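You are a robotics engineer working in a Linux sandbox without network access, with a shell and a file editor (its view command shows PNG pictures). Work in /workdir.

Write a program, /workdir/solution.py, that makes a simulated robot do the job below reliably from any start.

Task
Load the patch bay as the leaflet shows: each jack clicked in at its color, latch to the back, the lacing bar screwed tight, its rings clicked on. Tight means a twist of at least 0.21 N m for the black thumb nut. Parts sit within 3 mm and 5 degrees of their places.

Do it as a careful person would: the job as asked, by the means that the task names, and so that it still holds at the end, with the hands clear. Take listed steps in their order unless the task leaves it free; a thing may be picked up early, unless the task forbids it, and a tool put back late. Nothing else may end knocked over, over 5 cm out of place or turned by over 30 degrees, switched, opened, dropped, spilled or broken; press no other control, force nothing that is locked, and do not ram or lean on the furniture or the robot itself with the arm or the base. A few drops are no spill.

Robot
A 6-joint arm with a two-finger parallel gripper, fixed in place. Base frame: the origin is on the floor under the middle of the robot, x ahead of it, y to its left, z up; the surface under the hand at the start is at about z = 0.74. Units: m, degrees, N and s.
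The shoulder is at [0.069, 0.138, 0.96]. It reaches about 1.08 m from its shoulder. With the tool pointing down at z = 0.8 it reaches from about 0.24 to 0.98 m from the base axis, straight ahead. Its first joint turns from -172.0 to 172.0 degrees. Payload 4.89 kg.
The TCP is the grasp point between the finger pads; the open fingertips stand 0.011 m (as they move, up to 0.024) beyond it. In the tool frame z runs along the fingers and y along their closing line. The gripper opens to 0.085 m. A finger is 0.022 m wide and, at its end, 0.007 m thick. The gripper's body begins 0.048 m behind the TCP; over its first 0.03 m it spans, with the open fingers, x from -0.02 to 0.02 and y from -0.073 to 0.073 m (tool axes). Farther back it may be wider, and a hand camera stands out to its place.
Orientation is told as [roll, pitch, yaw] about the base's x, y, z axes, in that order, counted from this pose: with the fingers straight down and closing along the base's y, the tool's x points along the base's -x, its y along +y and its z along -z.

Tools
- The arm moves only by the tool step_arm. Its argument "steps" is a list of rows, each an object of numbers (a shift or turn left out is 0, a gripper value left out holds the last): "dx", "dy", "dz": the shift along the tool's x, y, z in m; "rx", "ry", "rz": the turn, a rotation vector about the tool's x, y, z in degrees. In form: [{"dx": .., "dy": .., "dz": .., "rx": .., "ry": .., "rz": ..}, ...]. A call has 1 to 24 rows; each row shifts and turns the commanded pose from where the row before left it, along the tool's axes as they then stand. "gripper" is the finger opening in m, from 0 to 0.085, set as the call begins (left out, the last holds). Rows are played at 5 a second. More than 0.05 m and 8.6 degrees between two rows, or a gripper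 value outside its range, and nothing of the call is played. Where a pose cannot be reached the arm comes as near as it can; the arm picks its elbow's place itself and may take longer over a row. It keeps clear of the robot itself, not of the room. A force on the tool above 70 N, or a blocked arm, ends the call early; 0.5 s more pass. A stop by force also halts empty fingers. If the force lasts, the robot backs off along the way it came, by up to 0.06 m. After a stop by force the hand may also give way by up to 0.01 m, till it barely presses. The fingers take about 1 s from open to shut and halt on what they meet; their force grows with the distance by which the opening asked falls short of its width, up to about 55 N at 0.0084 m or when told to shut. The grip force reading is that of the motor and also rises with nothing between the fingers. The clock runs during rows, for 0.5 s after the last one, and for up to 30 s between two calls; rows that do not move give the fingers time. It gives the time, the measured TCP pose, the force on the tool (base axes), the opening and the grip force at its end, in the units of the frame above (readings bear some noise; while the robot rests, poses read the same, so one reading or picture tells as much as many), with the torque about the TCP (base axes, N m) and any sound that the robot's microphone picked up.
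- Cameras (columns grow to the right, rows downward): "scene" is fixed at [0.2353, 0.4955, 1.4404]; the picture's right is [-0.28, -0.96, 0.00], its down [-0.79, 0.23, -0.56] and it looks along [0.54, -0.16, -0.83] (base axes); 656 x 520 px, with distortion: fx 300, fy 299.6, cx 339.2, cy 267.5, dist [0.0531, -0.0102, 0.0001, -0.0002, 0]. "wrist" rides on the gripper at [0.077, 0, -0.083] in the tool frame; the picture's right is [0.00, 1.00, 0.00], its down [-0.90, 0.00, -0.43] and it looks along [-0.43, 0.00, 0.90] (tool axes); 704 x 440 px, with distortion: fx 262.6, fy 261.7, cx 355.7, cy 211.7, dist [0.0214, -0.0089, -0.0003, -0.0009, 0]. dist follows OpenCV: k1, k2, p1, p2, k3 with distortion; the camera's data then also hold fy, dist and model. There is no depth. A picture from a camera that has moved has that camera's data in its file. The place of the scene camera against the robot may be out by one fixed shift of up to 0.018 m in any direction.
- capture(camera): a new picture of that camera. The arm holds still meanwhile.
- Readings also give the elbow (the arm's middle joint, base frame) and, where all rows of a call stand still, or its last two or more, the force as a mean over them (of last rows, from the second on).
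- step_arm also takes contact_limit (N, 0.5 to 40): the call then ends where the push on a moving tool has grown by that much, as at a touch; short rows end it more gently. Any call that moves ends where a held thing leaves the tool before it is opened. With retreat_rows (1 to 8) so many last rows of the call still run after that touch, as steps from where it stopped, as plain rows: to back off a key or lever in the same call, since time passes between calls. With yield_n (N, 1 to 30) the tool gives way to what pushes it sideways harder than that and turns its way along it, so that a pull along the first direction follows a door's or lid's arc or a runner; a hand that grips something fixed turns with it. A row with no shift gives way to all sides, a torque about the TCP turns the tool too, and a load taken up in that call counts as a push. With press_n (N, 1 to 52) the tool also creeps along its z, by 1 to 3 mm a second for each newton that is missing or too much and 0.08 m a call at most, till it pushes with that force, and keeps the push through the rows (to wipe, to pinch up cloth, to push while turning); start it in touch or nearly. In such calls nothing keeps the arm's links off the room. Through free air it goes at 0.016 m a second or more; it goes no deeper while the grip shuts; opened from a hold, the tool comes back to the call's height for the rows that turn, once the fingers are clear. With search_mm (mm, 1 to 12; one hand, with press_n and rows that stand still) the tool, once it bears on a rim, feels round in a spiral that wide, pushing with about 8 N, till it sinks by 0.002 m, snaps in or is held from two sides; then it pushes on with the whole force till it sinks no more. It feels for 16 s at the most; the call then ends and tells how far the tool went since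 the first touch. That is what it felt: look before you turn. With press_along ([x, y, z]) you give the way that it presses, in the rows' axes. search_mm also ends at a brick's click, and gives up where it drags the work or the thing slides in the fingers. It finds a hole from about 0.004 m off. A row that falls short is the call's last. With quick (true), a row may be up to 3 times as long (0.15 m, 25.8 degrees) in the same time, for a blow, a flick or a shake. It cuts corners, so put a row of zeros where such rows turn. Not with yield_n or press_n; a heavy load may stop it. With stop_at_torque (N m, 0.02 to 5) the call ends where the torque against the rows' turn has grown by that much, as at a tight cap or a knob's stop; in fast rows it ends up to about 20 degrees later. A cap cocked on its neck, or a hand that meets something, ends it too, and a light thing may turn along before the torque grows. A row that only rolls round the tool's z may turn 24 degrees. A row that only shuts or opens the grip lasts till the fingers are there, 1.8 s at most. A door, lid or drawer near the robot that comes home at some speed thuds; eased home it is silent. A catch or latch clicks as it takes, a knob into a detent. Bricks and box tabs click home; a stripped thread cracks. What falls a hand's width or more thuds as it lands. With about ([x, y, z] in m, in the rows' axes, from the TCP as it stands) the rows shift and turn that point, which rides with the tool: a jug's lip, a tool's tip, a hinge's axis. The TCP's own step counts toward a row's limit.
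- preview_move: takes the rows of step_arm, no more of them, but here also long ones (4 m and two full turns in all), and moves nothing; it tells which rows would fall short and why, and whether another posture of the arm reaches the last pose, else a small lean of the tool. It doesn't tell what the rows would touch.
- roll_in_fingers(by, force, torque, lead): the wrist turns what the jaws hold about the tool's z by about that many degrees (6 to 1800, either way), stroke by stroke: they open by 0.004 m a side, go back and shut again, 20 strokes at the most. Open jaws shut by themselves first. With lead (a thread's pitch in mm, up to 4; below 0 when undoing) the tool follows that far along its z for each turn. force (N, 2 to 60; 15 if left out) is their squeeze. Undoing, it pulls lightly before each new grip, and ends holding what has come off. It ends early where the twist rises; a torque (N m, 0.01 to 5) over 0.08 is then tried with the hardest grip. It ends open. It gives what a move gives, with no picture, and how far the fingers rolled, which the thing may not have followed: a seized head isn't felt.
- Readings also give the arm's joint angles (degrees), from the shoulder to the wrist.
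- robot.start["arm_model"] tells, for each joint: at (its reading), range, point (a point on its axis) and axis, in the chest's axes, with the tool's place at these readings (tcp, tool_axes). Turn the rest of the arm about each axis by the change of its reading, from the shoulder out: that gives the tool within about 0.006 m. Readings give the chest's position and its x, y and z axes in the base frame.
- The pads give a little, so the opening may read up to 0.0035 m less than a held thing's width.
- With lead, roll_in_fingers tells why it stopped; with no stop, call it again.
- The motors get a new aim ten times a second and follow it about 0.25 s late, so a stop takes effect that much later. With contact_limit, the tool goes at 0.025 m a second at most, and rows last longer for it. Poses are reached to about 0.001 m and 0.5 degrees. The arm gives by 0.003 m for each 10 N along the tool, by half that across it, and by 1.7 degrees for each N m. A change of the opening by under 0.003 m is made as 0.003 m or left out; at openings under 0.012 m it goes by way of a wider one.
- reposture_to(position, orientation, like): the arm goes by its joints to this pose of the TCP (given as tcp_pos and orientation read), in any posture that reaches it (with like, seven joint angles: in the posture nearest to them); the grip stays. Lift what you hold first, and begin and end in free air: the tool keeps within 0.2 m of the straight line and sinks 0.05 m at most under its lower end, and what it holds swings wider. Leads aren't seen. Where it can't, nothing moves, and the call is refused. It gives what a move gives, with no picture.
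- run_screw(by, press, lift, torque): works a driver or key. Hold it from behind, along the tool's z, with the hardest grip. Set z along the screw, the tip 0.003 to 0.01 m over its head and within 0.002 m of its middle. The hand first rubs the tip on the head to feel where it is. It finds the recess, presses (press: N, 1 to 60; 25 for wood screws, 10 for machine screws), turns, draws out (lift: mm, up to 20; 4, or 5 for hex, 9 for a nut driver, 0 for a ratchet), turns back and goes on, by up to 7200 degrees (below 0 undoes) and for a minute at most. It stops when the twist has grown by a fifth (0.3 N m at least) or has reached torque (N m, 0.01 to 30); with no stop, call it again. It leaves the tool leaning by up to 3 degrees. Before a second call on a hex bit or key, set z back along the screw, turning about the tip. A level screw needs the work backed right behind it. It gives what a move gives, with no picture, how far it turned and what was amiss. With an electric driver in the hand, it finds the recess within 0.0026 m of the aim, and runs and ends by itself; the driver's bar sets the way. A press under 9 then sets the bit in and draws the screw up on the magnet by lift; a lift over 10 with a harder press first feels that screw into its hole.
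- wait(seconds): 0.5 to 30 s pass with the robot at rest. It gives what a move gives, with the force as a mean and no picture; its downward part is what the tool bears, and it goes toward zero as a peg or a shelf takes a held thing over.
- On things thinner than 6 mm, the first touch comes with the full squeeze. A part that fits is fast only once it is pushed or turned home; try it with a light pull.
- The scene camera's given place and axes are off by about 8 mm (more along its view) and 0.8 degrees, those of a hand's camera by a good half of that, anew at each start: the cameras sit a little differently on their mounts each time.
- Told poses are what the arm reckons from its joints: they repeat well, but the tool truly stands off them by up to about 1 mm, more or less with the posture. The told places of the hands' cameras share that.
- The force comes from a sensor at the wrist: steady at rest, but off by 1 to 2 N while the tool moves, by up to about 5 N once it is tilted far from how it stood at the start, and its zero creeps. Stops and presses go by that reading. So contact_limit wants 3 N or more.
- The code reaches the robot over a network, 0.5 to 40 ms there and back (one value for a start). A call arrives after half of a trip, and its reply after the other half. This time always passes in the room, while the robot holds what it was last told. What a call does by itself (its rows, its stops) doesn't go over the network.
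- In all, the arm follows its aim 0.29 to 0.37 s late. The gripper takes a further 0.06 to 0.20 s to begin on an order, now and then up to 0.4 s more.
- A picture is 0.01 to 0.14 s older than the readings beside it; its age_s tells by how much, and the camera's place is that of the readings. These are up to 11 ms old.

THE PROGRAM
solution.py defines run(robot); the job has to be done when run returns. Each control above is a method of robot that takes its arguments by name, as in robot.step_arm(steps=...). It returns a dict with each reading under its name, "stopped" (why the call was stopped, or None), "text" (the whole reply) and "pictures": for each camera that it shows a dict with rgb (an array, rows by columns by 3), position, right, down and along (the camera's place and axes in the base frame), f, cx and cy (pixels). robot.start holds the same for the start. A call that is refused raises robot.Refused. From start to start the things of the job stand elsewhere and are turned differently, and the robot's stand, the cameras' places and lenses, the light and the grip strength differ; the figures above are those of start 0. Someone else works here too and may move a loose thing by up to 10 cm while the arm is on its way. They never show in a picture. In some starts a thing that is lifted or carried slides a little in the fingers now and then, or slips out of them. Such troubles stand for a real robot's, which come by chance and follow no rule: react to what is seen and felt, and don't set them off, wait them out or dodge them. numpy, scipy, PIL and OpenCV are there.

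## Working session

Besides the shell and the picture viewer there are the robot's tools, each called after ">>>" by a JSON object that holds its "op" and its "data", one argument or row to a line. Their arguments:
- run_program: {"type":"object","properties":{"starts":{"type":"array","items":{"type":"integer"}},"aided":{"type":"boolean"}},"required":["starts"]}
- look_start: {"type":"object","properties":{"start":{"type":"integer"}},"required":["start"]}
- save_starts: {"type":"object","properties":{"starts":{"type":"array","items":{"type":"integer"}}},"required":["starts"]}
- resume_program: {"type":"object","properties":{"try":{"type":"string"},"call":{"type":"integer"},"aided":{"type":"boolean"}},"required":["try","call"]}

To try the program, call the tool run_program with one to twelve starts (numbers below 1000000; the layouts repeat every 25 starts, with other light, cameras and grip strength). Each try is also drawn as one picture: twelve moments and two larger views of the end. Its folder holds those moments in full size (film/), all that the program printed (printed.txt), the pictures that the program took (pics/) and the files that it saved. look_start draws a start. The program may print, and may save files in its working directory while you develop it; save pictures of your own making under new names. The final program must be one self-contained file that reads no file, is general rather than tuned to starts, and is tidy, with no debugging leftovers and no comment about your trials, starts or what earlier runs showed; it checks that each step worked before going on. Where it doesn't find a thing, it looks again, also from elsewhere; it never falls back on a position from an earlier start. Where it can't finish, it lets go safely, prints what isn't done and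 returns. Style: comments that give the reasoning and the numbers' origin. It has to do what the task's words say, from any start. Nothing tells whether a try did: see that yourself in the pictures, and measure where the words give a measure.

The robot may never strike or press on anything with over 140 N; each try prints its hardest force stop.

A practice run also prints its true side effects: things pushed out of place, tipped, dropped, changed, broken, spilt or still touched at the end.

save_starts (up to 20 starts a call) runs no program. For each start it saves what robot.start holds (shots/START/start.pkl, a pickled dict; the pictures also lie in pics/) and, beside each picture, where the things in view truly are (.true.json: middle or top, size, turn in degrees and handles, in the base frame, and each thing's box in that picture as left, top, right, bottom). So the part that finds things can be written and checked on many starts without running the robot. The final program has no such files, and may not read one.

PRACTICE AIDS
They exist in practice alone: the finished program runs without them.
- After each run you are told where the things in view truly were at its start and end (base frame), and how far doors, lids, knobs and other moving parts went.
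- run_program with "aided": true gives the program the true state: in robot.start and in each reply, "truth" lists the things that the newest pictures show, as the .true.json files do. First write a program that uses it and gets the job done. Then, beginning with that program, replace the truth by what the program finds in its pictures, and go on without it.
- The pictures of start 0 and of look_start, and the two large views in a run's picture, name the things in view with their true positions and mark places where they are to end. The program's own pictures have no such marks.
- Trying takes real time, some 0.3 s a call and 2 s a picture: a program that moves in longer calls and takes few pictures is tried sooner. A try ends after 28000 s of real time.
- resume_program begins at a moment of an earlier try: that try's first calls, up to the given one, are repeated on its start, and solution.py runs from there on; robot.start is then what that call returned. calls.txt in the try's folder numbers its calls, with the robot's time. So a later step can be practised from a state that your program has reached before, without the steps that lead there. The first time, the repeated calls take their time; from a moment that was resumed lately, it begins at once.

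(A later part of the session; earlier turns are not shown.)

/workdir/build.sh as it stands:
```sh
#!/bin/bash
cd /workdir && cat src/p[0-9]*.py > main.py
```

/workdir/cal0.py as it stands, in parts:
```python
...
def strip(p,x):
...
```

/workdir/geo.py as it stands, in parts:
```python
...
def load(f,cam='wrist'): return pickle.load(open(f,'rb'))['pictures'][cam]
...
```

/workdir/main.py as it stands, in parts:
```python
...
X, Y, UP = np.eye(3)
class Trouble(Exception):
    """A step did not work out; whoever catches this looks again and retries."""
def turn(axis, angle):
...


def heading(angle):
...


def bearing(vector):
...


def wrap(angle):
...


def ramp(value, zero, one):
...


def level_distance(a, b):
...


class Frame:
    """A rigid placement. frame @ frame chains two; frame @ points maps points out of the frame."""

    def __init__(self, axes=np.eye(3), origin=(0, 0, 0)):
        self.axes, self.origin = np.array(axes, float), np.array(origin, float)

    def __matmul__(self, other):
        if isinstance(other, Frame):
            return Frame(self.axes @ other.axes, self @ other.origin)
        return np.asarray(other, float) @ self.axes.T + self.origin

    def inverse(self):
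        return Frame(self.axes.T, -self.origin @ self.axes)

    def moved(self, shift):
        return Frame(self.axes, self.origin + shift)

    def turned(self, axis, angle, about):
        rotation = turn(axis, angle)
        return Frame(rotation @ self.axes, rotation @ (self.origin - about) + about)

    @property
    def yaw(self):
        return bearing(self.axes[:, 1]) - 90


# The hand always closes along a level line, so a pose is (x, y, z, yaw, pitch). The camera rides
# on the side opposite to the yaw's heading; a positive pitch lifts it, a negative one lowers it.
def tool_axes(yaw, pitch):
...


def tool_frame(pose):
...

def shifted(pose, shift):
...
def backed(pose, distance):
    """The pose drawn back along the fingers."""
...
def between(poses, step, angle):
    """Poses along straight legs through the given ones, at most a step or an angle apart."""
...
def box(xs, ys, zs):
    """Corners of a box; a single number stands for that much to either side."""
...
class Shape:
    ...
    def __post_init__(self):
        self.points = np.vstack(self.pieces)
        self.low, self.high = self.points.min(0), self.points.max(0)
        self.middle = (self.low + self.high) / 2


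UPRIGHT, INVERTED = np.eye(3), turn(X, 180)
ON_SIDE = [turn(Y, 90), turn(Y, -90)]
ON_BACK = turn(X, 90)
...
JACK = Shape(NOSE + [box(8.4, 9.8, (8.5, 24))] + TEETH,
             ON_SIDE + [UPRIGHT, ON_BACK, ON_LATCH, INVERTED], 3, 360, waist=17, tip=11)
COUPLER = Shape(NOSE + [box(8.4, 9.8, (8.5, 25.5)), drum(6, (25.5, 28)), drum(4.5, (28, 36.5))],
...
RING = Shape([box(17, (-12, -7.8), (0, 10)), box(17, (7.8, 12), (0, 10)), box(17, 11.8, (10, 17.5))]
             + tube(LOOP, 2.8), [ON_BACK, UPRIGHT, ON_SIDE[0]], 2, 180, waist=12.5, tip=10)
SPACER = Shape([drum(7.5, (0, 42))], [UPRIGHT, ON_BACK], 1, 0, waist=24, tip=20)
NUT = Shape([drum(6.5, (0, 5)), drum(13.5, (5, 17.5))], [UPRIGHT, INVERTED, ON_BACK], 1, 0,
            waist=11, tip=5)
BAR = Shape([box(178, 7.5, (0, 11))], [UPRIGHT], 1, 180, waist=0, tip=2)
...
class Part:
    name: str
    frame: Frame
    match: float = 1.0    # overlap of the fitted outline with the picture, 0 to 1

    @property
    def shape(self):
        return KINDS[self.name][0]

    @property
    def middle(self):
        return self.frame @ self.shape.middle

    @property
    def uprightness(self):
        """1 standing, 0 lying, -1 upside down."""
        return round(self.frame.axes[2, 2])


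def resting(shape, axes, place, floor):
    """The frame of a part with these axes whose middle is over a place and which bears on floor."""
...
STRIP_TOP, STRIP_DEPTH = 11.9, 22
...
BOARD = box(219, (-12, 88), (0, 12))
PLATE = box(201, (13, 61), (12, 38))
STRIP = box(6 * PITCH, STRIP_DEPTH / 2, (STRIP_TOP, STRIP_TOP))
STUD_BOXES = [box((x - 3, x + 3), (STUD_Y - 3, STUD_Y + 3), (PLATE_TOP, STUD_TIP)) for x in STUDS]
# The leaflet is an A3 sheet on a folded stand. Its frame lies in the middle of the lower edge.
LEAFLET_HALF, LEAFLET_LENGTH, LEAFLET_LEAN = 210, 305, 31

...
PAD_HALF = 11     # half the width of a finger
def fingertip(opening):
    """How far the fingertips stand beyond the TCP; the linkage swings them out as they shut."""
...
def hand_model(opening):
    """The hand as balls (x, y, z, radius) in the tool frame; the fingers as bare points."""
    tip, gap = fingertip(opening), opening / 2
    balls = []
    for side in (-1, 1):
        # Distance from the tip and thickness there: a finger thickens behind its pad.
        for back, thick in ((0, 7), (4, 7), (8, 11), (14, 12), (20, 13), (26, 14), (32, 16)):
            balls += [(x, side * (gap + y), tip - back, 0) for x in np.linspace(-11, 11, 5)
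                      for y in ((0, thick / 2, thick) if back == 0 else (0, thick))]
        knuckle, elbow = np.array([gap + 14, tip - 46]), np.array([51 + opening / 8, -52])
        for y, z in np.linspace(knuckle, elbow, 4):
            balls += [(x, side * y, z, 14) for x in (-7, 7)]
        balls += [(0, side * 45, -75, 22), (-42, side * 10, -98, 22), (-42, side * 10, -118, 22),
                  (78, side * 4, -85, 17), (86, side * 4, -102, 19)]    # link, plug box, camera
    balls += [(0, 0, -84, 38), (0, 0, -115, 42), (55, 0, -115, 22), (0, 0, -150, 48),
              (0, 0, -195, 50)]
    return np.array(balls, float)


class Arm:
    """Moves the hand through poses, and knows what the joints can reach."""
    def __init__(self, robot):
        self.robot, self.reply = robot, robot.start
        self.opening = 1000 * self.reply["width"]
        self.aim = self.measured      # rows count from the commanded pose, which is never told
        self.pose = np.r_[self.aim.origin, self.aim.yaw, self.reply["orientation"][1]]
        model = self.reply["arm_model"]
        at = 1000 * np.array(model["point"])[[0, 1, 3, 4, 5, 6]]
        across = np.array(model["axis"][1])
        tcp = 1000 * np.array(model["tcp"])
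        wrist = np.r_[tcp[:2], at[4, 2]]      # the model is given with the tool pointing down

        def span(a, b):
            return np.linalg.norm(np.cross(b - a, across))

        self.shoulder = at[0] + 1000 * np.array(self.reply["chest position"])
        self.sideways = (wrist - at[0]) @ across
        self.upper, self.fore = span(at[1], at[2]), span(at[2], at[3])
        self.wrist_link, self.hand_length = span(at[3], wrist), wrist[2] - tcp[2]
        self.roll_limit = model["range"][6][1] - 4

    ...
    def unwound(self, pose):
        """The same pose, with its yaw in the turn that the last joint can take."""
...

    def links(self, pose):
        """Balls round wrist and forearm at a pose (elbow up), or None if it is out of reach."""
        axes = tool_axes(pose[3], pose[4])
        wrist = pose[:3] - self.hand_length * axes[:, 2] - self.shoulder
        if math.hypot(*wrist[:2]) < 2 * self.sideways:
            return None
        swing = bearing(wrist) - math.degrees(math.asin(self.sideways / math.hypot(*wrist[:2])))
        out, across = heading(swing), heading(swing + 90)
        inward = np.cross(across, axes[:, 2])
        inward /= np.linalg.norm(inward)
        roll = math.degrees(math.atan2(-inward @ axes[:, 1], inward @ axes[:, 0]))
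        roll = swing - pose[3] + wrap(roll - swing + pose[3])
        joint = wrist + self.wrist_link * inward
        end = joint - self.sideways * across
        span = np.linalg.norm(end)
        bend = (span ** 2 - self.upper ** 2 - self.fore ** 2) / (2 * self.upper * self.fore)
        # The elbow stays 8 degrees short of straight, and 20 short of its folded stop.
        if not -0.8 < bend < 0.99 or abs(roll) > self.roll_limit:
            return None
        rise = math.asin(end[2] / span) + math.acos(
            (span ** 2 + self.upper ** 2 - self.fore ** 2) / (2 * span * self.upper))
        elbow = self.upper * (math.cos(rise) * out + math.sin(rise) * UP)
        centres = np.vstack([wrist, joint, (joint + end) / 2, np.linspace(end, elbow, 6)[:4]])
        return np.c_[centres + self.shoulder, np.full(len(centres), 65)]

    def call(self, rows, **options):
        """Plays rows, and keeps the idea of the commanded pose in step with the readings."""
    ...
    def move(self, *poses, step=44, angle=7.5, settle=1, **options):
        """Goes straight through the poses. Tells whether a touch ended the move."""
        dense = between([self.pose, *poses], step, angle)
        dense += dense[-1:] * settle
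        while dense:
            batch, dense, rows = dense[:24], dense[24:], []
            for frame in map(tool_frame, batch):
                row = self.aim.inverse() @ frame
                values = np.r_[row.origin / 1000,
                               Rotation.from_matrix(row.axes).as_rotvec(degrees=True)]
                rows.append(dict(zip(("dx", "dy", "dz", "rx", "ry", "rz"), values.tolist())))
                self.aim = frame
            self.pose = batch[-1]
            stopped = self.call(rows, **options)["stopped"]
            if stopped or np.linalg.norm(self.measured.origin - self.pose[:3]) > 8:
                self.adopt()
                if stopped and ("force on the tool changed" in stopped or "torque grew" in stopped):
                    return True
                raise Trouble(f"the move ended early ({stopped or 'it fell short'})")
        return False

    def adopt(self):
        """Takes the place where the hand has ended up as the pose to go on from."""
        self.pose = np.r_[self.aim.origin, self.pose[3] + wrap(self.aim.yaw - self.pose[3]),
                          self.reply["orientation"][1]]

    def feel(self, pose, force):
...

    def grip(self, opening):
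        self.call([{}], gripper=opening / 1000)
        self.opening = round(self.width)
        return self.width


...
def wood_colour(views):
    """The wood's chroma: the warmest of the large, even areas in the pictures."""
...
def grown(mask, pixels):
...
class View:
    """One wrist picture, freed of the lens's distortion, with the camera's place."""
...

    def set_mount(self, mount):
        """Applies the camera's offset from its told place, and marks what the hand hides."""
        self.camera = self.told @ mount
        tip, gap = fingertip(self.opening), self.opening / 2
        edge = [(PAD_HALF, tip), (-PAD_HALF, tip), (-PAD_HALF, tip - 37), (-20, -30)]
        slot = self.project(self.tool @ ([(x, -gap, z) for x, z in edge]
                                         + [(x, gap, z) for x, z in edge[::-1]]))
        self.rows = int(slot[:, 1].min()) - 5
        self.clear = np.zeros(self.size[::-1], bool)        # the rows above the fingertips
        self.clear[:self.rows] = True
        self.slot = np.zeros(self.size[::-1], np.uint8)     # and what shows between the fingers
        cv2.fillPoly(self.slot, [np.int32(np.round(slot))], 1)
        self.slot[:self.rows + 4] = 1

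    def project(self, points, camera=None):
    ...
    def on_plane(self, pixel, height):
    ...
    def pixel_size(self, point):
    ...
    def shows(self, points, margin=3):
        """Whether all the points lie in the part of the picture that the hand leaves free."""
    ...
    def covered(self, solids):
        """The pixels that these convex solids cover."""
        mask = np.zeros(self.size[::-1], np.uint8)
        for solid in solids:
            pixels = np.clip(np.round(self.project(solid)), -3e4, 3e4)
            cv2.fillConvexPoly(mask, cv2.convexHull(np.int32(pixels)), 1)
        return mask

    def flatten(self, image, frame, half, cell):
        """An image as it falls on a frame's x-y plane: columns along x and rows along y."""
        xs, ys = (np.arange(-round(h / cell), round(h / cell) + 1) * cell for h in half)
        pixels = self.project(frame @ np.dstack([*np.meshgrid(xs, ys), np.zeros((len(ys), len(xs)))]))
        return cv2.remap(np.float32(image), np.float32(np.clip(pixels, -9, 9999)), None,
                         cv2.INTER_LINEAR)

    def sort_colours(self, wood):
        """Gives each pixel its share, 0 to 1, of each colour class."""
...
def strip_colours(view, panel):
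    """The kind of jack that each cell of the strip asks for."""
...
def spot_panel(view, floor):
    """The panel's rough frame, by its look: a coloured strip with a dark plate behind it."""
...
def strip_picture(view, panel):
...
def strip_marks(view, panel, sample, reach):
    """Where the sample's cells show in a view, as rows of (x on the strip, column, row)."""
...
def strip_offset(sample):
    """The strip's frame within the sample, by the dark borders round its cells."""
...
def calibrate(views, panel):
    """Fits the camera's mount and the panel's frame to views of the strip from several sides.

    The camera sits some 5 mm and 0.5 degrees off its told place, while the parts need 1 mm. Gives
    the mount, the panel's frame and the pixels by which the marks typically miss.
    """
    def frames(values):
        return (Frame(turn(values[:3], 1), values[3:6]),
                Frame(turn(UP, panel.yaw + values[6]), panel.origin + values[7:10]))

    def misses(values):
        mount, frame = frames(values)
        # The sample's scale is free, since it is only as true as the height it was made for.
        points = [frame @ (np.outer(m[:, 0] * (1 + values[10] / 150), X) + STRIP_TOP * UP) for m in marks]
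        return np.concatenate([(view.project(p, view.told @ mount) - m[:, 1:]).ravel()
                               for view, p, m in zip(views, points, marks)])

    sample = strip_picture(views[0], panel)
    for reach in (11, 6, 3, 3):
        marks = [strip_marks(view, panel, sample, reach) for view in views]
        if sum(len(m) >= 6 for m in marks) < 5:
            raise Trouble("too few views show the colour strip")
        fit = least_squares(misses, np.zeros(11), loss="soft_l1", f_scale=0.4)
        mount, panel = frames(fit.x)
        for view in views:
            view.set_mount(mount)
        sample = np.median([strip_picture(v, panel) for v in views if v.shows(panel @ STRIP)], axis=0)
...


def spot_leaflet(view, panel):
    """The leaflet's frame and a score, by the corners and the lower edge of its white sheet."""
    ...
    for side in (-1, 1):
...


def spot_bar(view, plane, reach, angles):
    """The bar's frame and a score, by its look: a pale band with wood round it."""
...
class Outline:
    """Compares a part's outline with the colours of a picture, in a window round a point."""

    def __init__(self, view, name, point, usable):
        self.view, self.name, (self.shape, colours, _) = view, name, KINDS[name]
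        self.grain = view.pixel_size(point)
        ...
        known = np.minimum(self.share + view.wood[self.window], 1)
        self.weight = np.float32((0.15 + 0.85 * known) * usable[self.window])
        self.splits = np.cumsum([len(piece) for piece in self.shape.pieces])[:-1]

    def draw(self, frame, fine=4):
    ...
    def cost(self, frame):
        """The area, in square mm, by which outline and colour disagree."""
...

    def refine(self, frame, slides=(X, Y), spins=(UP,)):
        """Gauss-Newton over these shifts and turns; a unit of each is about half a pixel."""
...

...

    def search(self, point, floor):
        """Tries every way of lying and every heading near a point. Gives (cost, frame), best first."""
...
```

```bash
cd /workdir; python - <<'E'
s=open('src/p4_find.py').read()
old=s[s.index("    sample = strip_picture(views[0], panel)\n"):s.index("def spot_leaflet")]
new='''    def sample(shown):
        whole = [strip_picture(view, panel) for view in shown if view.shows(panel @ STRIP)]
        if not whole:
            raise Trouble("no view shows the whole colour strip")
        return np.median(whole, axis=0)

    # At first only the first view can serve as the sample, as the others don't yet agree with it.
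    for shown, reach in ((views[:1], 11), (views, 6), (views, 3), (views, 3)):
        panel = panel @ strip_offset(sample(shown))
        cells = sample(shown)
        marks = [strip_marks(view, panel, cells, reach) for view in views]
        if sum(len(m) >= 6 for m in marks) < 5:
            raise Trouble("too few views show the colour strip")
        fit = least_squares(misses, np.zeros(11), loss="soft_l1", f_scale=0.4)
        mount, panel = frames(fit.x)
        for view in views:
            view.set_mount(mount)
    return mount, panel @ strip_offset(sample(views)), np.median(np.abs(fit.fun))


def table_edge(views, panel):
    """The table's outline: the hull of the patch of wood on which the panel stands."""
    cell, half = 10, 1100
    wood, seen = np.zeros((2, 2 * half // cell + 1, 2 * half // cell + 1))
    for view in views:
        # Slanting rays count for less: along them, the gap to the next table is hidden.
        offsets = np.mgrid[-half:half + 1:cell, -half:half + 1:cell][::-1].transpose(1, 2, 0)
        eye = panel.inverse() @ view.camera.origin
        steep = ramp(np.linalg.norm(offsets - eye[:2], axis=2) / eye[2], 1.7, 0.5)
        wood += steep * view.flatten(view.wood * view.clear, panel, (half, half), cell)
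        seen += steep * view.flatten(view.clear, panel, (half, half), cell)
    solid = cv2.morphologyEx(np.uint8(wood > 0.6 * seen + 0.01), cv2.MORPH_OPEN, np.ones((5, 5)))
    _, labels = cv2.connectedComponents(solid)
    near = labels[half // cell - 30:half // cell + 30, half // cell - 30:half // cell + 30]
    if not near.any():
        raise Trouble("no table shows round the panel")
    cells = np.argwhere(labels == np.bincount(near[near > 0]).argmax())[:, ::-1] * cell - half
    return cv2.convexHull(np.float32((panel @ np.c_[cells, np.zeros(len(cells))])[:, :2]))


'''
s=s.replace(old,new)
s=s.replace('''    def __init__(self, view, name, point, usable):
''','''    def __init__(self, view, name, point, usable, doubt=0.15):
''').replace("self.weight = np.float32((0.15 + 0.85 * known) * usable[self.window])","self.weight = np.float32((doubt + (1 - doubt) * known) * usable[self.window])")
s=s.replace('''    def refine(self, frame''','''    def bare(self, frame):
        """Whether plain table shows over most of the outline, so that the part is not there."""
        drawn = self.draw(frame)
        return (drawn * self.weight * self.view.wood[self.window]).sum() > 0.55 * drawn.sum() + 1

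    def refine(self, frame''')
open('src/p4_find.py','w').write(s)

s=open('src/p3_view.py').read()
old=s[s.index("        for solid in solids:\n"):s.index("    def flatten")]
new='''        for solid in solids:
            # What reaches behind the camera is cut off 20 mm in front of it.
            depths = (solid - self.camera.origin) @ self.camera.axes[:, 2] - 20
            front, back = np.flatnonzero(depths > 0), np.flatnonzero(depths <= 0)
            cuts = [solid[i] + (solid[j] - solid[i]) * depths[i] / (depths[i] - depths[j])
                    for i in front for j in back]
            if len(front):
                pixels = np.round(self.project(np.vstack([solid[front], *cuts])))
                cv2.fillConvexPoly(mask, cv2.convexHull(np.int32(pixels)), 1)
        return mask

'''
s=s.replace(old,new)
s=s.replace('''    def set_mount(self, mount):''','''    def set_mount(self, mount):''')
open('src/p3_view.py','w').write(s)

s=open('src/p1_geometry.py').read()
s=s.replace('''        self.middle = (self.low + self.high) / 2
''','''        self.middle = (self.low + self.high) / 2
        self.corners = box(*zip(self.low, self.high))
        self.lattice = np.array(list(itertools.product(     # its box as points, to test for room
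            *(np.linspace(a, b, 2 + int((b - a) / 10)) for a, b in zip(self.low, self.high)))))
''')
s=s.replace("3, 360, waist=17, tip=11)","3, 360, waist=14, tip=11)").replace("waist=12.5, tip=10","waist=9.5, tip=10").replace("waist=24, tip=20","waist=21, tip=20").replace("waist=11, tip=5","waist=8, tip=5")
s=s.replace('''    match: float = 1.0    # overlap of the fitted outline with the picture, 0 to 1
''','''    grain: float = math.inf     # mm per pixel of the picture that it was found in
''')
s=s.replace('''    @property
    def uprightness(self):''','''    @property
    def solid(self):
        return self.frame, self.shape.corners

    @property
    def uprightness(self):''')
s=s.replace('''LEAFLET_HALF, LEAFLET_LENGTH, LEAFLET_LEAN = 210, 305, 31''','''LEAFLET_HALF = 210
LEAFLET = (Frame(turn(X, -31)), box(LEAFLET_HALF + 5, (-3, 120), (0, 310)))''')
open('src/p1_geometry.py','w').write(s)

s=open('src/p2_arm.py').read()
s=s.replace('''        self.pose = np.r_[self.aim.origin, self.aim.yaw, self.reply["orientation"][1]]
        model''','''        self.adopt()
        model''')
s=s.replace('''        self.pose = np.r_[self.aim.origin, self.pose[3] + wrap(self.aim.yaw - self.pose[3]),
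                          self.reply["orientation"][1]]
''','''        joints = self.reply["joint angles"]
        rough = joints[0] - joints[6]       # tells which full turn the yaw is in
        self.pose = np.r_[self.aim.origin, rough + wrap(self.aim.yaw - rough),
                          self.reply["orientation"][1]]
''')
s=s.replace('''    def links(self, pose):''','''    def around(self, radius, azimuth, height, yaw, pitch):
        return np.r_[(self.shoulder + radius * heading(azimuth))[:2], height, yaw, pitch]

    def swing(self, a, b):
        """Poses from one to another along an arc round the shoulder, which the arm can follow."""
        ends = [np.r_[self.radius(pose), self.azimuth(pose), pose[2:]] for pose in (a, b)]
        return [self.around(*p) for p in np.linspace(*ends, 2 + int(abs(ends[0][1] - ends[1][1]) / 20))]

    def links(self, pose):''')
s=s.replace('''    def grip(self, opening):''','''    def roll(self, angle, lead=0, **options):
        """Turns clockwise about the fingers, sinking by a thread's lead. Tells whether it jammed."""
        count = math.ceil(abs(angle) / 20)
        row = Frame(turn(UP, angle / count), lead * angle / count / 360 * UP)
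        for _ in range(count):
            self.aim = self.aim @ row
        self.call([{"rz": angle / count, "dz": row.origin[2] / 1000}] * count, **options)
        self.adopt()
        return "torque grew" in (self.reply["stopped"] or "")

    def grip(self, opening):''')
s=s.replace("    return np.array(balls, float)\n","    return np.array([(x, y, z, r and r + 3) for x, y, z, r in balls])   # 3 mm for the rough fit\n")
open('src/p2_arm.py','w').write(s)
E
cat > src/p5_bench.py <<'E'


# ------------------------------------------------------------------------- what is on the table

# The colour that gives a part away, and the kinds that it may then be. Pale and dark come last,
# as the coloured parts have pale and dark spots of their own.
CLUES = [(colour, [colour]) for colour in ("blue", "red", "green")] + [
    ("orange", ["ring"]), ("pale", ["cream", "spacer"]), ("yellow", ["yellow"]), ("dark", ["nut"])]
GOOD_MATCH = 0.6    # true parts overlap their outlines by 0.7 to 0.95


class Bench:
    """What is known of the table and of the things on it."""

    def __init__(self, panel, views):
        self.panel, self.floor = panel, panel.origin[2]
        self.loose, self.fitted = [], []
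        self.edge = table_edge(views, panel)
        score, leaflet = max((spot_leaflet(view, panel) for view in views), key=lambda f: f[0])
        if score < 2.1:     # of 3 for a sheet that is all white
            raise Trouble("the leaflet does not show")
        # A wall stands along that edge of the table which lies behind the panel.
        angle = cv2.minAreaRect(self.edge)[2]
        axes = turn(UP, panel.yaw + (angle - panel.yaw + 45) % 90 - 45)
        wall = Frame(axes, axes[:, 1] * (self.edge[:, 0] @ axes[:2, 1]).max() + self.floor * UP)
        self.fixtures = [(panel, corners) for corners in (BOARD, PLATE, *STUD_BOXES)] + [
            (leaflet @ LEAFLET[0], LEAFLET[1]), (wall, box(1500, (0, 500), (0, 1500)))]

    def inside(self, place):
        """How far inside the table's edge a place lies."""
        return cv2.pointPolygonTest(self.edge, (float(place[0]), float(place[1])), True)

    def gaps(self, points, without=None):
        """Each point's distance from the nearest thing, all taken as boxes; below 0 inside one."""
        gaps = np.full(len(points), np.inf)
        for frame, corners in self.fixtures + [p.solid for p in self.loose + self.fitted if p is not without]:
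            local = frame.inverse() @ points
            beyond = np.maximum(corners[0] - local, local - corners[-1])
            gaps = np.minimum(gaps, np.linalg.norm(np.maximum(beyond, 0), axis=1)
                              + np.minimum(beyond.max(1), 0))
        return gaps

    def usable(self, view):
        """The pixels in which small loose parts can be told from everything else."""
        grey = np.uint8(view.shares["pale"] + view.shares["dark"] > 0.5)
        grain = view.pixel_size(view.on_plane((view.size[0] / 2, view.rows / 2), self.floor))
        wide = cv2.morphologyEx(grey, cv2.MORPH_OPEN, np.ones((int(42 / grain) | 1,) * 2))  # the floor
        solids = [(self.panel, STRIP)] + self.fixtures[1:-1] + [
            part.solid for part in self.loose + self.fitted if part in self.fitted or part.name == "bar"]
        return view.clear & (grown(wide | view.covered([f @ c for f, c in solids]), 2) == 0)

    def notice(self, view, anew=None):
        """Updates the small loose parts from a view; the one given as anew is fitted afresh."""
        usable, doubtful = self.usable(view), []
        for part in [p for p in self.loose if p.name != "bar" and view.shows(p.middle)]:
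            outline = Outline(view, part.name, part.middle, usable)
            if outline.bare(part.frame):
                self.loose.remove(part)
            elif view.shows(part.frame @ part.shape.points) and (
                    part is anew or outline.grain < 0.75 * part.grain
                    or outline.grain < 1.3 * part.grain and outline.match(part.frame) < GOOD_MATCH):
                doubtful.append(part)
        for part in self.loose:
            if part not in doubtful and view.shows(part.middle, -30):
                usable &= grown(view.covered([part.frame @ part.shape.points]), 1) == 0
        for colour, names in CLUES:
            left = (view.shares[colour] > 0.5) & usable
            while (patch := self.next_patch(view, left)) is not None:
                part = self.identify(view, names, patch, usable)
                if part:
                    own = grown(view.covered([part.frame @ part.shape.points]), 1) > 0
                    usable, left = usable & ~own, left & ~own
                    self.loose = [part] + [p for p in self.loose if p.name == "bar"
                                           or level_distance(p.middle, part.middle) > 14]

    def next_patch(self, view, left):
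        """Takes the next patch that could be a part out of a mask, and gives its place."""
        while left.any():
            depth = cv2.distanceTransform(np.uint8(grown(left, 1)), cv2.DIST_L2, 3) * left
            centre = np.array(np.unravel_index(depth.argmax(), depth.shape))
            grain = view.pixel_size(view.on_plane(centre[::-1], self.floor + 10))
            if depth.max() < 1.5 + 2 / grain:       # only slivers are left
                return None
            pixels = np.argwhere(left)
            for _ in range(3):      # drift to the middle of what lies within a part's size
                near = pixels[np.linalg.norm(pixels - centre, axis=1) < 27 / grain]
                centre = near.mean(0)
            place = view.on_plane(centre[::-1], self.floor + 10)
            left[tuple(near.T)] = False
            if len(near) * grain ** 2 > 70 and grain < 2.2 and self.inside(place) > -10:
                return place
        return None

    def identify(self, view, names, place, usable):
        """The part of one of these kinds that best fits the picture near a place, if any does."""
        fits = []
        for name in names:
            outline = Outline(view, name, place, usable)
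            frame = outline.search(place, self.floor)[0][1]
            fits.append((outline.match(frame), Part(name, frame, outline.grain)))
        match, part = max(fits, key=lambda fit: fit[0])
        whole = view.shows(part.frame @ part.shape.points, 0)
        clear = self.gaps(part.middle[None])[0] > -5 or any(
            level_distance(p.middle, part.middle) < 14 for p in self.loose)
        return part if match > GOOD_MATCH and whole and clear else None

    def notice_bar(self, views):
        """Sets the bar's rough place from the view that shows it best."""
        self.loose = [part for part in self.loose if part.name != "bar"]
        fits = []
        for view in views:
            plane = Frame(origin=view.on_plane((view.size[0] / 2, view.rows / 2), self.floor))
            _, frame = spot_bar(view, plane, 260, range(0, 180, 3))
            fits.append(spot_bar(view, frame, 20, np.arange(-2, 2.1, 0.5)))
        score, frame = max(fits, key=lambda fit: fit[0])
        if score > 1.6:     # of 2 for a band that is all pale with all wood round it
            self.loose.append(Part("bar", frame))


# ------------------------------------------------------------------------------------ planning

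APPROACH = 45       # the last stretch to a grasp is felt; from there the tips clear the tallest part
CRUISE = 52         # hand and load cross the table this high, over any part that has been moved


@dataclass(eq=False)
class Grasp:
    purpose: str        # "fit" the part, "stand" it up, or just "shift" it to a better place
    pose: np.ndarray
    width: float
    held: Part          # the part in the tool's frame
    tilt: float         # the hand's pitch when it lets go
    opening: int = 0
    room: float = 0
    end: np.ndarray = None      # the pose in which it lets go


class Planner:
    """Finds grasps, free spots and routes that keep clear of what is on the bench."""

    def __init__(self, arm, bench):
        self.arm, self.bench = arm, bench

    def room(self, poses, opening, load=None, without=None, height=1):
        """The least gap that arm, hand and load keep; -inf if out of reach or below that height."""
        hand = hand_model(round(opening))
        cargo = load.frame @ load.shape.lattice if load else np.zeros((0, 3))
        centres, radii = [], []
        for pose in poses:
            links, tool = self.arm.links(pose), tool_frame(pose)
            if links is None:
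                return -math.inf
            centres += [tool @ hand[:, :3], links[:, :3], tool @ cargo]
            radii += [hand[:, 3], links[:, 3], np.full(len(cargo), -2)]     # a load may touch down
        centres, radii = np.vstack(centres), np.concatenate(radii)
        if (centres[:, 2] - radii).min() < self.bench.floor + height:
            return -math.inf
        return (self.bench.gaps(centres, without) - np.maximum(radii, 0)).min()

    def route(self, goal, load):
        """Poses from the hand's to a goal: straight if it is near, else up, across and down."""
        start, opening = self.arm.pose, self.arm.opening
        need = min(12, self.room([start], opening, load) - 1, self.room([goal], opening, load) - 1)
        if np.linalg.norm((goal - start)[:3]) < 80 and np.linalg.norm((goal - start)[3:]) < 25 \
                and self.room(between([start, goal], 8, 3), opening, load) > max(need, 1):
            return [goal]
        for level in self.bench.floor + np.arange(60, 400, 20):
            for slack in (0, 60, 150):
                # Nothing overhangs, so straight up is safe; the arm may have to draw in, though.
                ends = [self.raised(pose, level, slack) for pose in (start, goal)]
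                across = self.arm.swing(*ends)
                climbs = [between([pose, end], 15, 5) for pose, end in zip((start, goal), ends)
                          if level_distance(pose, end) > 1]
                if self.room(between([across[0], *across], 20, 6), opening, load, height=CRUISE) > 14 \
                        and all(self.room(climb, opening, load) > max(need, 3) for climb in climbs):
                    # The arm follows late and would cut the corners, so it dwells in them.
                    dwell = [[end] * 2 * (np.abs(end - pose).max() > 1) for pose, end in zip((start, goal), ends)]
                    return [*dwell[0], *across, *dwell[1], goal]
        raise Trouble("there is no free way for the hand")

    def raised(self, pose, level, slack):
        """The pose lifted to a level, and moved towards the middle of the arm's reach as needed."""
        radius, azimuth = self.arm.radius(pose), self.arm.azimuth(pose)
        for step in range(slack, slack + 200, 10):
            lifted = self.arm.around(radius + np.clip(600 - radius, -step, step), azimuth,
                                     max(pose[2], level), *pose[3:])
            if self.arm.links(lifted) is not None:
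                break
        return lifted

    def viewpoint(self, point, distance, yaw, pitch):
        """The pose from which a point shows in the middle of the rows above the fingertips."""
        sight = self.arm.camera + distance * turn(Y, -13) @ UP
        return self.arm.unwound(np.r_[point - tool_axes(yaw, pitch) @ sight, yaw, pitch])

    def grasps(self, part, purpose):
        """The grasps that serve a purpose, whether or not there is room for them."""
        shape, axes, lying = part.shape, part.frame.axes, part.uprightness == 0
        if purpose != "shift" and (purpose == "fit") != (part.uprightness == 1):
            return
        across = bearing(np.cross(axes[:, 2], UP) if lying else axes[:, 1])
        step = 15 if not shape.period and not lying else 90 if purpose == "shift" else 180
        pitches = {"fit": (0,), "stand": (45, -45, 37, -37, 53, -53, 32, 58),
                   "shift": (0, 15, -15, 30, -30, 45, -45)}[purpose]
        for yaw, pitch in itertools.product(np.arange(0, 360, step) + across + 90, pitches):
            line, lean = heading(yaw + 90), math.radians(pitch)
            tilt = pitch
            if purpose == "stand":      # a quarter turn about the closing line brings its top up
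                tilt -= math.degrees(math.atan2(axes[:, 2] @ heading(yaw), axes[2, 2])) if lying \
                    else math.copysign(90, pitch)
            width = np.ptp(shape.points @ axes.T @ line)
            if abs(tilt) > 60 or width > 50:
                continue
            # The fingertips' middle: its lower corner keeps 2 mm off the table, and a tilted
            # hand holds 3 mm short so that the other corner clears the table after the turn.
            tips = part.frame @ np.r_[shape.middle[:2], shape.waist]
            tips += line * ((part.middle - tips) @ line) + 3 * np.sign(pitch) * heading(yaw)
            tips[2] = self.bench.floor + max(2 + PAD_HALF * abs(math.sin(lean)),
                                             shape.tip * (part.uprightness == 1))
            pose = self.arm.unwound(backed(np.r_[tips, yaw, pitch], fingertip(width)))
            held = Part(part.name, tool_frame(pose).inverse() @ part.frame)
            yield Grasp(purpose, pose, width, held, tilt)

    def open_grasps(self, part, purpose, need):
        """Those grasps that have room, each with the widest opening that has; the best first."""
        found = []
        for grasp in self.grasps(part, purpose):
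            way = [backed(grasp.pose, d) for d in (0, 8, 16, 30, APPROACH)]
            if self.arm.links(shifted(grasp.pose, 20 * UP)) is None:
                continue
            for play in (6, 3.5, 2):
                grasp.opening = round(grasp.width + 2 * play)
                grasp.room = self.room(way, grasp.opening, without=part)
                if grasp.room >= need:
                    grasp.room = min(grasp.room, 6) + play
                    found.append(grasp)
                if grasp.room >= need or grasp.room < -5:
                    break

        def effort(grasp):      # 1 mm of room is worth about 5 degrees of tilt, or 60 of turning
            ideal = 45 if purpose == "stand" else 0
            return (abs(abs(grasp.pose[4]) - ideal) / 5 + (grasp.pose[4] < 0) - grasp.room
                    + abs(grasp.pose[3] - self.arm.pose[3]) / 60)
        return sorted(found, key=effort)

    def fitting(self, grasp, goal):
        """The pose that brings the held part to its goal, if there is one with room."""
        poses, period = [], grasp.held.shape.period
        for angle in range(0, 360, period or 30):
            tool = goal @ Frame(turn(UP, angle)) @ grasp.held.frame.inverse()
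            pose = self.arm.unwound(np.r_[tool.origin, tool.yaw, 0])
            if self.room([shifted(pose, d * UP) for d in (0, 15, 30, 60)], grasp.width + 7) > 1:
                poses.append(pose)
        return min(poses, key=lambda pose: abs(pose[3] - grasp.pose[3]), default=None)

    def free_spot(self, grasp, goal, part=None):
        """A pose in which to let go on the table, so that the part can be taken further from there."""
        bench, held = self.bench, grasp.held
        spots = bench.panel @ np.array([(x, y, 10) for x in range(-700, 701, 20) for y in range(-400, 301, 20)])
        gaps = bench.gaps(spots, without=part)
        costs = [(level_distance(spot, grasp.pose) + 0.5 * level_distance(spot, goal.origin) - 4 * min(gap, 65), spot)
                 for spot, gap in zip(spots, gaps)
                 if gap > 40 and 420 < self.arm.radius(spot) < 820 and bench.inside(spot) > 60]
        for _, spot in sorted(costs, key=lambda cost: cost[0])[:300:3]:
            yaws = self.arm.azimuth(spot) - 10 + np.arange(-150, 151, 30)
            for yaw in sorted(yaws, key=lambda yaw: abs(yaw - grasp.pose[3])):
                axes = tool_axes(yaw, grasp.tilt)
                laid = Part(held.name, resting(held.shape, axes @ held.frame.axes, spot, bench.floor))
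                pose = np.r_[laid.frame.origin - axes @ held.frame.origin, yaw, grasp.tilt]
                if self.room([pose, shifted(pose, 40 * UP)], grasp.width + 12, held, part) > 12 \
                        and self.room([backed(pose, APPROACH)], grasp.width + 12, None, part) > 12 \
                        and self.leads_on(laid, goal, part):
                    return pose
        return None

    def leads_on(self, laid, goal, part):
        """Whether a part that is laid down like this can be stood up or fitted next."""
        purpose = "fit" if laid.uprightness == 1 else "stand"
        return any(abs(grasp.pose[4]) in (0, 45) and grasp.pose[4] >= 0
                   and self.room([grasp.pose, backed(grasp.pose, 2 * APPROACH)], grasp.width + 12, None, part) > 6
                   for grasp in self.grasps(laid, purpose))

    def plan(self, part, goal, need, purposes=("fit", "stand", "shift")):
        """The grasp that gets a part furthest towards its goal, with the pose that it ends in."""
        for purpose in purposes:
            for grasp in self.open_grasps(part, purpose, need)[:4]:
                grasp.end = self.fitting(grasp, goal) if purpose == "fit" else self.free_spot(grasp, goal, part)
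                if grasp.end is not None:
                    return grasp
        return None
E
python - <<'E'
s=open('/workdir/src/p2_arm.py').read()
s=s.replace('''        model = self.reply["arm_model"]
''','''        self.camera = self.aim.inverse() @ (1000 * np.array(self.reply["pictures"]["wrist"]["position"]))
        model = self.reply["arm_model"]
''')
open('/workdir/src/p2_arm.py','w').write(s)
E
cat > src/p6_job.py <<'E'


# ------------------------------------------------------------------------------------- the job

HIGH = 1095     # TCP height for looking round; the leaflets reach up to about 1000


class Job:
    def __init__(self, robot):
        self.robot, self.arm = robot, Arm(robot)
        self.mount, self.wood = Frame(), None
        self.bench = self.planner = None
        self.held = None        # the part in the hand, in the tool's frame

    # Looking

    def picture(self):
        picture = self.robot.capture(camera="wrist")["pictures"]["wrist"]
        view = View(picture, self.arm.measured, self.arm.width, self.mount)
        if self.wood is None:
            self.wood = wood_colour([view])
        view.sort_colours(self.wood)
        return view

    def look_from_above(self, radius, azimuth, pitch):
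        arm = self.arm
        if arm.pose[2] < HIGH - 1:
            arm.move(shifted(arm.pose, (HIGH - arm.pose[2]) * UP), settle=0)
        arm.move(*arm.swing(arm.pose, arm.around(radius, azimuth, HIGH, azimuth, pitch))[1:], settle=2)
        return self.picture()

    def find_panel(self):
        """Looks to both sides of where the hand starts, ever further out."""
        middle = self.arm.azimuth(self.arm.pose)
        for radius, step in itertools.product((560, 680), (0, 1, -1, 2, -2, 3, -3)):
            panel = spot_panel(self.look_from_above(radius, middle + 24 * step, -8), 740)
            if panel:
                return panel
        raise Trouble("the panel does not show anywhere")

    def survey(self, panel):
        """Two rings of views that cover all the table within reach."""
        middle, steps = self.arm.azimuth(panel.origin), np.arange(-48, 49, 24)
        if self.arm.azimuth(self.arm.pose) > middle:
            steps = -steps
        return [self.look_from_above(radius, middle + step, pitch)
                for radius, pitch, order in ((500, 0, steps), (700, -12, steps[::-1])) for step in order]

    def study_strip(self, panel):
        """Views of the strip. Turning shows the camera's sideways offset, and tilting its height."""
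        views = []
        for yaw, pitch, distance in ((0, 5, 200), (0, 25, 200), (0, -20, 220), (40, 0, 260), (90, 0, 270),
                                     (80, 20, 280), (-40, 0, 260), (-90, 0, 270), (-80, 20, 280)):
            pose = self.planner.viewpoint(panel @ (0, 0, STRIP_TOP), distance, panel.yaw + 90 + yaw, pitch)
            if self.planner.room([pose], self.arm.opening, height=CRUISE) > 20:
                self.travel(pose)
                views.append(self.picture())
        return views

    def get_bearings(self):
        """Finds panel, table and leaflet, calibrates the camera, and lists the loose parts."""
        panel = self.find_panel()
        views = self.survey(panel)
        self.wood = wood_colour(views)
        for view in views:
            view.sort_colours(self.wood)
        self.planner = Planner(self.arm, Bench(panel, views))
        close = self.study_strip(panel)
        self.mount, panel, miss = calibrate(close, spot_panel(close[0], panel.origin[2]) or panel)
        if miss > 0.3:      # a sound fit misses by less than 0.1 pixels
            raise Trouble("the views of the strip don't agree")
        for view in views:
            view.set_mount(self.mount)
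        self.bench = self.planner.bench = Bench(panel, views)
        self.colours = strip_colours(close[0], panel)
        self.bench.notice_bar(views)
        for view in views + close:
            self.bench.notice(view)

    def travel(self, pose):
        self.arm.move(*self.planner.route(pose, self.held), settle=2)


def run(robot):
    job = Job(robot)
    job.get_bearings()
E
./build.sh; cat > solution.py <<'E'
import sys; sys.path.insert(0,'/workdir')
from devrun import run
E
cat > devrun.py <<'E'
import pickle, time, numpy as np, traceback
import main as M
class Rob:
    def __init__(s,r): s.r=r; s.start=r.start; s.Refused=r.Refused; s.n=0
    def __getattr__(s,k):
        f=getattr(s.r,k)
        def g(**kw):
            s.n+=1; return f(**kw)
        return g
def run(robot):
    r=Rob(robot); pic=M.Job.picture
    def picture(job):
        p=job.robot.capture(camera='wrist')['pictures']['wrist']
        pickle.dump((p,job.arm.measured,job.arm.width),open('V%04d.pkl'%r.n,'wb'))
        v=M.View(p,job.arm.measured,job.arm.width,job.mount)
        if job.wood is None: job.wood=M.wood_colour([v])
        v.sort_colours(job.wood); return v
    M.Job.picture=picture
    job=M.Job(r); t=time.time()
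    try: job.get_bearings()
    except Exception: traceback.print_exc(); return
    b=job.bench
    print(r.n,job.arm.reply['time'],round(time.time()-t),b.panel.origin.round(1),round(b.panel.yaw,2),job.mount.origin.round(1),''.join(c[0] for c in job.colours),sorted(p.name for p in b.loose))
    pickle.dump((job.mount,job.wood,b),open('bench.pkl','wb'))
E
python -c "import main"
```

```text
(no output)
```

>>> {"op": "run_program", "data": {
  "starts": [0,8]
}}

```text
start 0: the program ran to its end; ended at 29 s after 23 calls; force stops 0; side effects: none; picture: runs/020_start0/film.png
truly, at the start (base frame, m): lacing bar middle [0.747, 0.482, 0.748], turned -83.0 degrees; bar spacer middle [0.465, 0.464, 0.761], turned -88.0 degrees; bar spacer middle [0.68, -0.062, 0.761], turned -142.0 degrees; blue network jack middle [0.474, 0.229, 0.748], turned -103.0 degrees; blue network jack middle [0.546, 0.727, 0.748], turned 66.0 degrees; yellow network jack middle [0.452, 0.622, 0.748], turned 46.0 degrees; blue network jack middle [0.544, 0.449, 0.748], turned 119.0 degrees; cream coax coupler middle [0.465, 0.41, 0.748], turned -43.0 degrees; red network jack middle [0.421, 0.205, 0.748], turned -114.0 degrees; green network jack middle [0.523, 0.337, 0.748], turned -105.0 degrees; blue network jack middle [0.38, 0.665, 0.748], turned -179.0 degrees; yellow network jack middle [0.55, 0.562, 0.748], turned -134.0 degrees; cream coax coupler middle [0.468, 0.685, 0.748], turned 59.0 degrees; red network jack middle [0.456, 0.123, 0.748], turned 114.0 degrees; green network jack middle [0.53, 0.194, 0.748], turned -106.0 degrees; black thumb nut middle [0.655, 0.72, 0.749], turned -120.0 degrees
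truly, at the end (base frame, m): lacing bar middle [0.747, 0.482, 0.748], turned -83.0 degrees; bar spacer middle [0.465, 0.464, 0.761], turned -88.0 degrees; bar spacer middle [0.68, -0.062, 0.761], turned -142.0 degrees; blue network jack middle [0.474, 0.229, 0.748], turned -103.0 degrees; blue network jack middle [0.546, 0.727, 0.748], turned 66.0 degrees; yellow network jack middle [0.452, 0.622, 0.748], turned 46.0 degrees; blue network jack middle [0.544, 0.449, 0.748], turned 119.0 degrees; cream coax coupler middle [0.465, 0.41, 0.748], turned -43.0 degrees; red network jack middle [0.421, 0.205, 0.748], turned -114.0 degrees; green network jack middle [0.523, 0.337, 0.748], turned -105.0 degrees; blue network jack middle [0.38, 0.665, 0.748], turned -179.0 degrees; yellow network jack middle [0.55, 0.562, 0.748], turned -134.0 degrees; cream coax coupler middle [0.468, 0.685, 0.748], turned 59.0 degrees; red network jack middle [0.456, 0.123, 0.748], turned 114.0 degrees; green network jack middle [0.53, 0.194, 0.748], turned -106.0 degrees; black thumb nut middle [0.655, 0.72, 0.749], turned -120.0 degrees
Traceback (most recent call last):
  File "/workdir/devrun.py", line 20, in run
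    try: job.get_bearings()
         ~~~~~~~~~~~~~~~~^^
  File "/workdir/main.py", line 1190, in get_bearings
    close = self.study_strip(panel)
  File "/workdir/main.py", line 1178, in study_strip
    self.travel(pose)
    ~~~~~~~~~~~^^^^^^
  File "/workdir/main.py", line 1203, in travel
    self.arm.move(*self.planner.route(pose, self.held), settle=2)
                   ~~~~~~~~~~~~~~~~~~^^^^^^^^^^^^^^^^^
  File "/workdir/main.py", line 1009, in route
    dwell = [[end] * 2 * (np.abs(end - pose).max() > 1) for pose, end in zip((start, goal), ends)]
             ~~~~~~~~~~^~~~~~~~~~~~~~~~~~~~~~~~~~~~~~~~
TypeError: can't multiply sequence by non-int of type 'numpy.bool'

start 8: the program ran to its end; ended at 28 s after 23 calls; force stops 0; side effects: none; picture: runs/020_start8/film.png
truly, at the start (base frame, m): lacing bar middle [0.875, 0.319, 0.748], turned -88.0 degrees; bar spacer middle [0.9, 0.63, 0.761], turned -165.0 degrees; bar spacer middle [0.641, 0.366, 0.761], turned 76.0 degrees; blue network jack middle [0.598, 0.376, 0.748], turned -71.0 degrees; blue network jack middle [0.535, 0.572, 0.748], turned -31.0 degrees; yellow network jack middle [0.536, 0.47, 0.748], turned 15.0 degrees; blue network jack middle [0.65, 0.432, 0.748], turned 155.0 degrees; cream coax coupler middle [0.509, 0.346, 0.748], turned -14.0 degrees; red network jack middle [0.527, 0.234, 0.748], turned -163.0 degrees; green network jack middle [0.595, 0.292, 0.748], turned 128.0 degrees; blue network jack middle [0.549, 0.766, 0.748], turned 13.0 degrees; yellow network jack middle [0.634, 0.51, 0.748], turned -92.0 degrees; cream coax coupler middle [0.595, 0.187, 0.748], turned -12.0 degrees; red network jack middle [0.652, 0.077, 0.748], turned 36.0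 degrees; green network jack middle [0.661, 0.299, 0.748], turned -114.0 degrees; black thumb nut middle [0.857, 0.645, 0.749], turned -92.0 degrees
truly, at the end (base frame, m): lacing bar middle [0.875, 0.319, 0.748], turned -88.0 degrees; bar spacer middle [0.9, 0.63, 0.761], turned -165.0 degrees; bar spacer middle [0.641, 0.366, 0.761], turned 76.0 degrees; blue network jack middle [0.598, 0.376, 0.748], turned -71.0 degrees; blue network jack middle [0.535, 0.572, 0.748], turned -31.0 degrees; yellow network jack middle [0.536, 0.47, 0.748], turned 15.0 degrees; blue network jack middle [0.65, 0.432, 0.748], turned 155.0 degrees; cream coax coupler middle [0.509, 0.346, 0.748], turned -14.0 degrees; red network jack middle [0.527, 0.234, 0.748], turned -163.0 degrees; green network jack middle [0.595, 0.292, 0.748], turned 128.0 degrees; blue network jack middle [0.549, 0.766, 0.748], turned 13.0 degrees; yellow network jack middle [0.634, 0.51, 0.748], turned -92.0 degrees; cream coax coupler middle [0.595, 0.187, 0.748], turned -12.0 degrees; red network jack middle [0.652, 0.077, 0.748], turned 36.0 degrees; green network jack middle [0.661, 0.299, 0.748], turned -114.0 degrees; black thumb nut middle [0.857, 0.645, 0.749], turned -92.0 degrees
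Traceback (most recent call last):
  File "/workdir/devrun.py", line 20, in run
    try: job.get_bearings()
         ~~~~~~~~~~~~~~~~^^
  File "/workdir/main.py", line 1190, in get_bearings
    close = self.study_strip(panel)
  File "/workdir/main.py", line 1178, in study_strip
    self.travel(pose)
    ~~~~~~~~~~~^^^^^^
  File "/workdir/main.py", line 1203, in travel
    self.arm.move(*self.planner.route(pose, self.held), settle=2)
                   ~~~~~~~~~~~~~~~~~~^^^^^^^^^^^^^^^^^
  File "/workdir/main.py", line 1009, in route
    dwell = [[end] * 2 * (np.abs(end - pose).max() > 1) for pose, end in zip((start, goal), ends)]
             ~~~~~~~~~~^~~~~~~~~~~~~~~~~~~~~~~~~~~~~~~~
TypeError: can't multiply sequence by non-int of type 'numpy.bool'
```

```bash
cd /workdir; python - <<'E'
s=open('src/p5_bench.py').read()
s=s.replace('''                    dwell = [[end] * 2 * (np.abs(end - pose).max() > 1) for pose, end in zip((start, goal), ends)]
                    return [*dwell[0], *across, *dwell[1], goal]
''','''                    up, down = (3 * int(np.abs(end - pose).max() > 1) for pose, end in zip((start, goal), ends))
                    return across[:1] * up + across[1:-1] + across[-1:] * down + [goal]
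''')
open('src/p5_bench.py','w').write(s)
E
./build.sh
```

```text
(no output)
```

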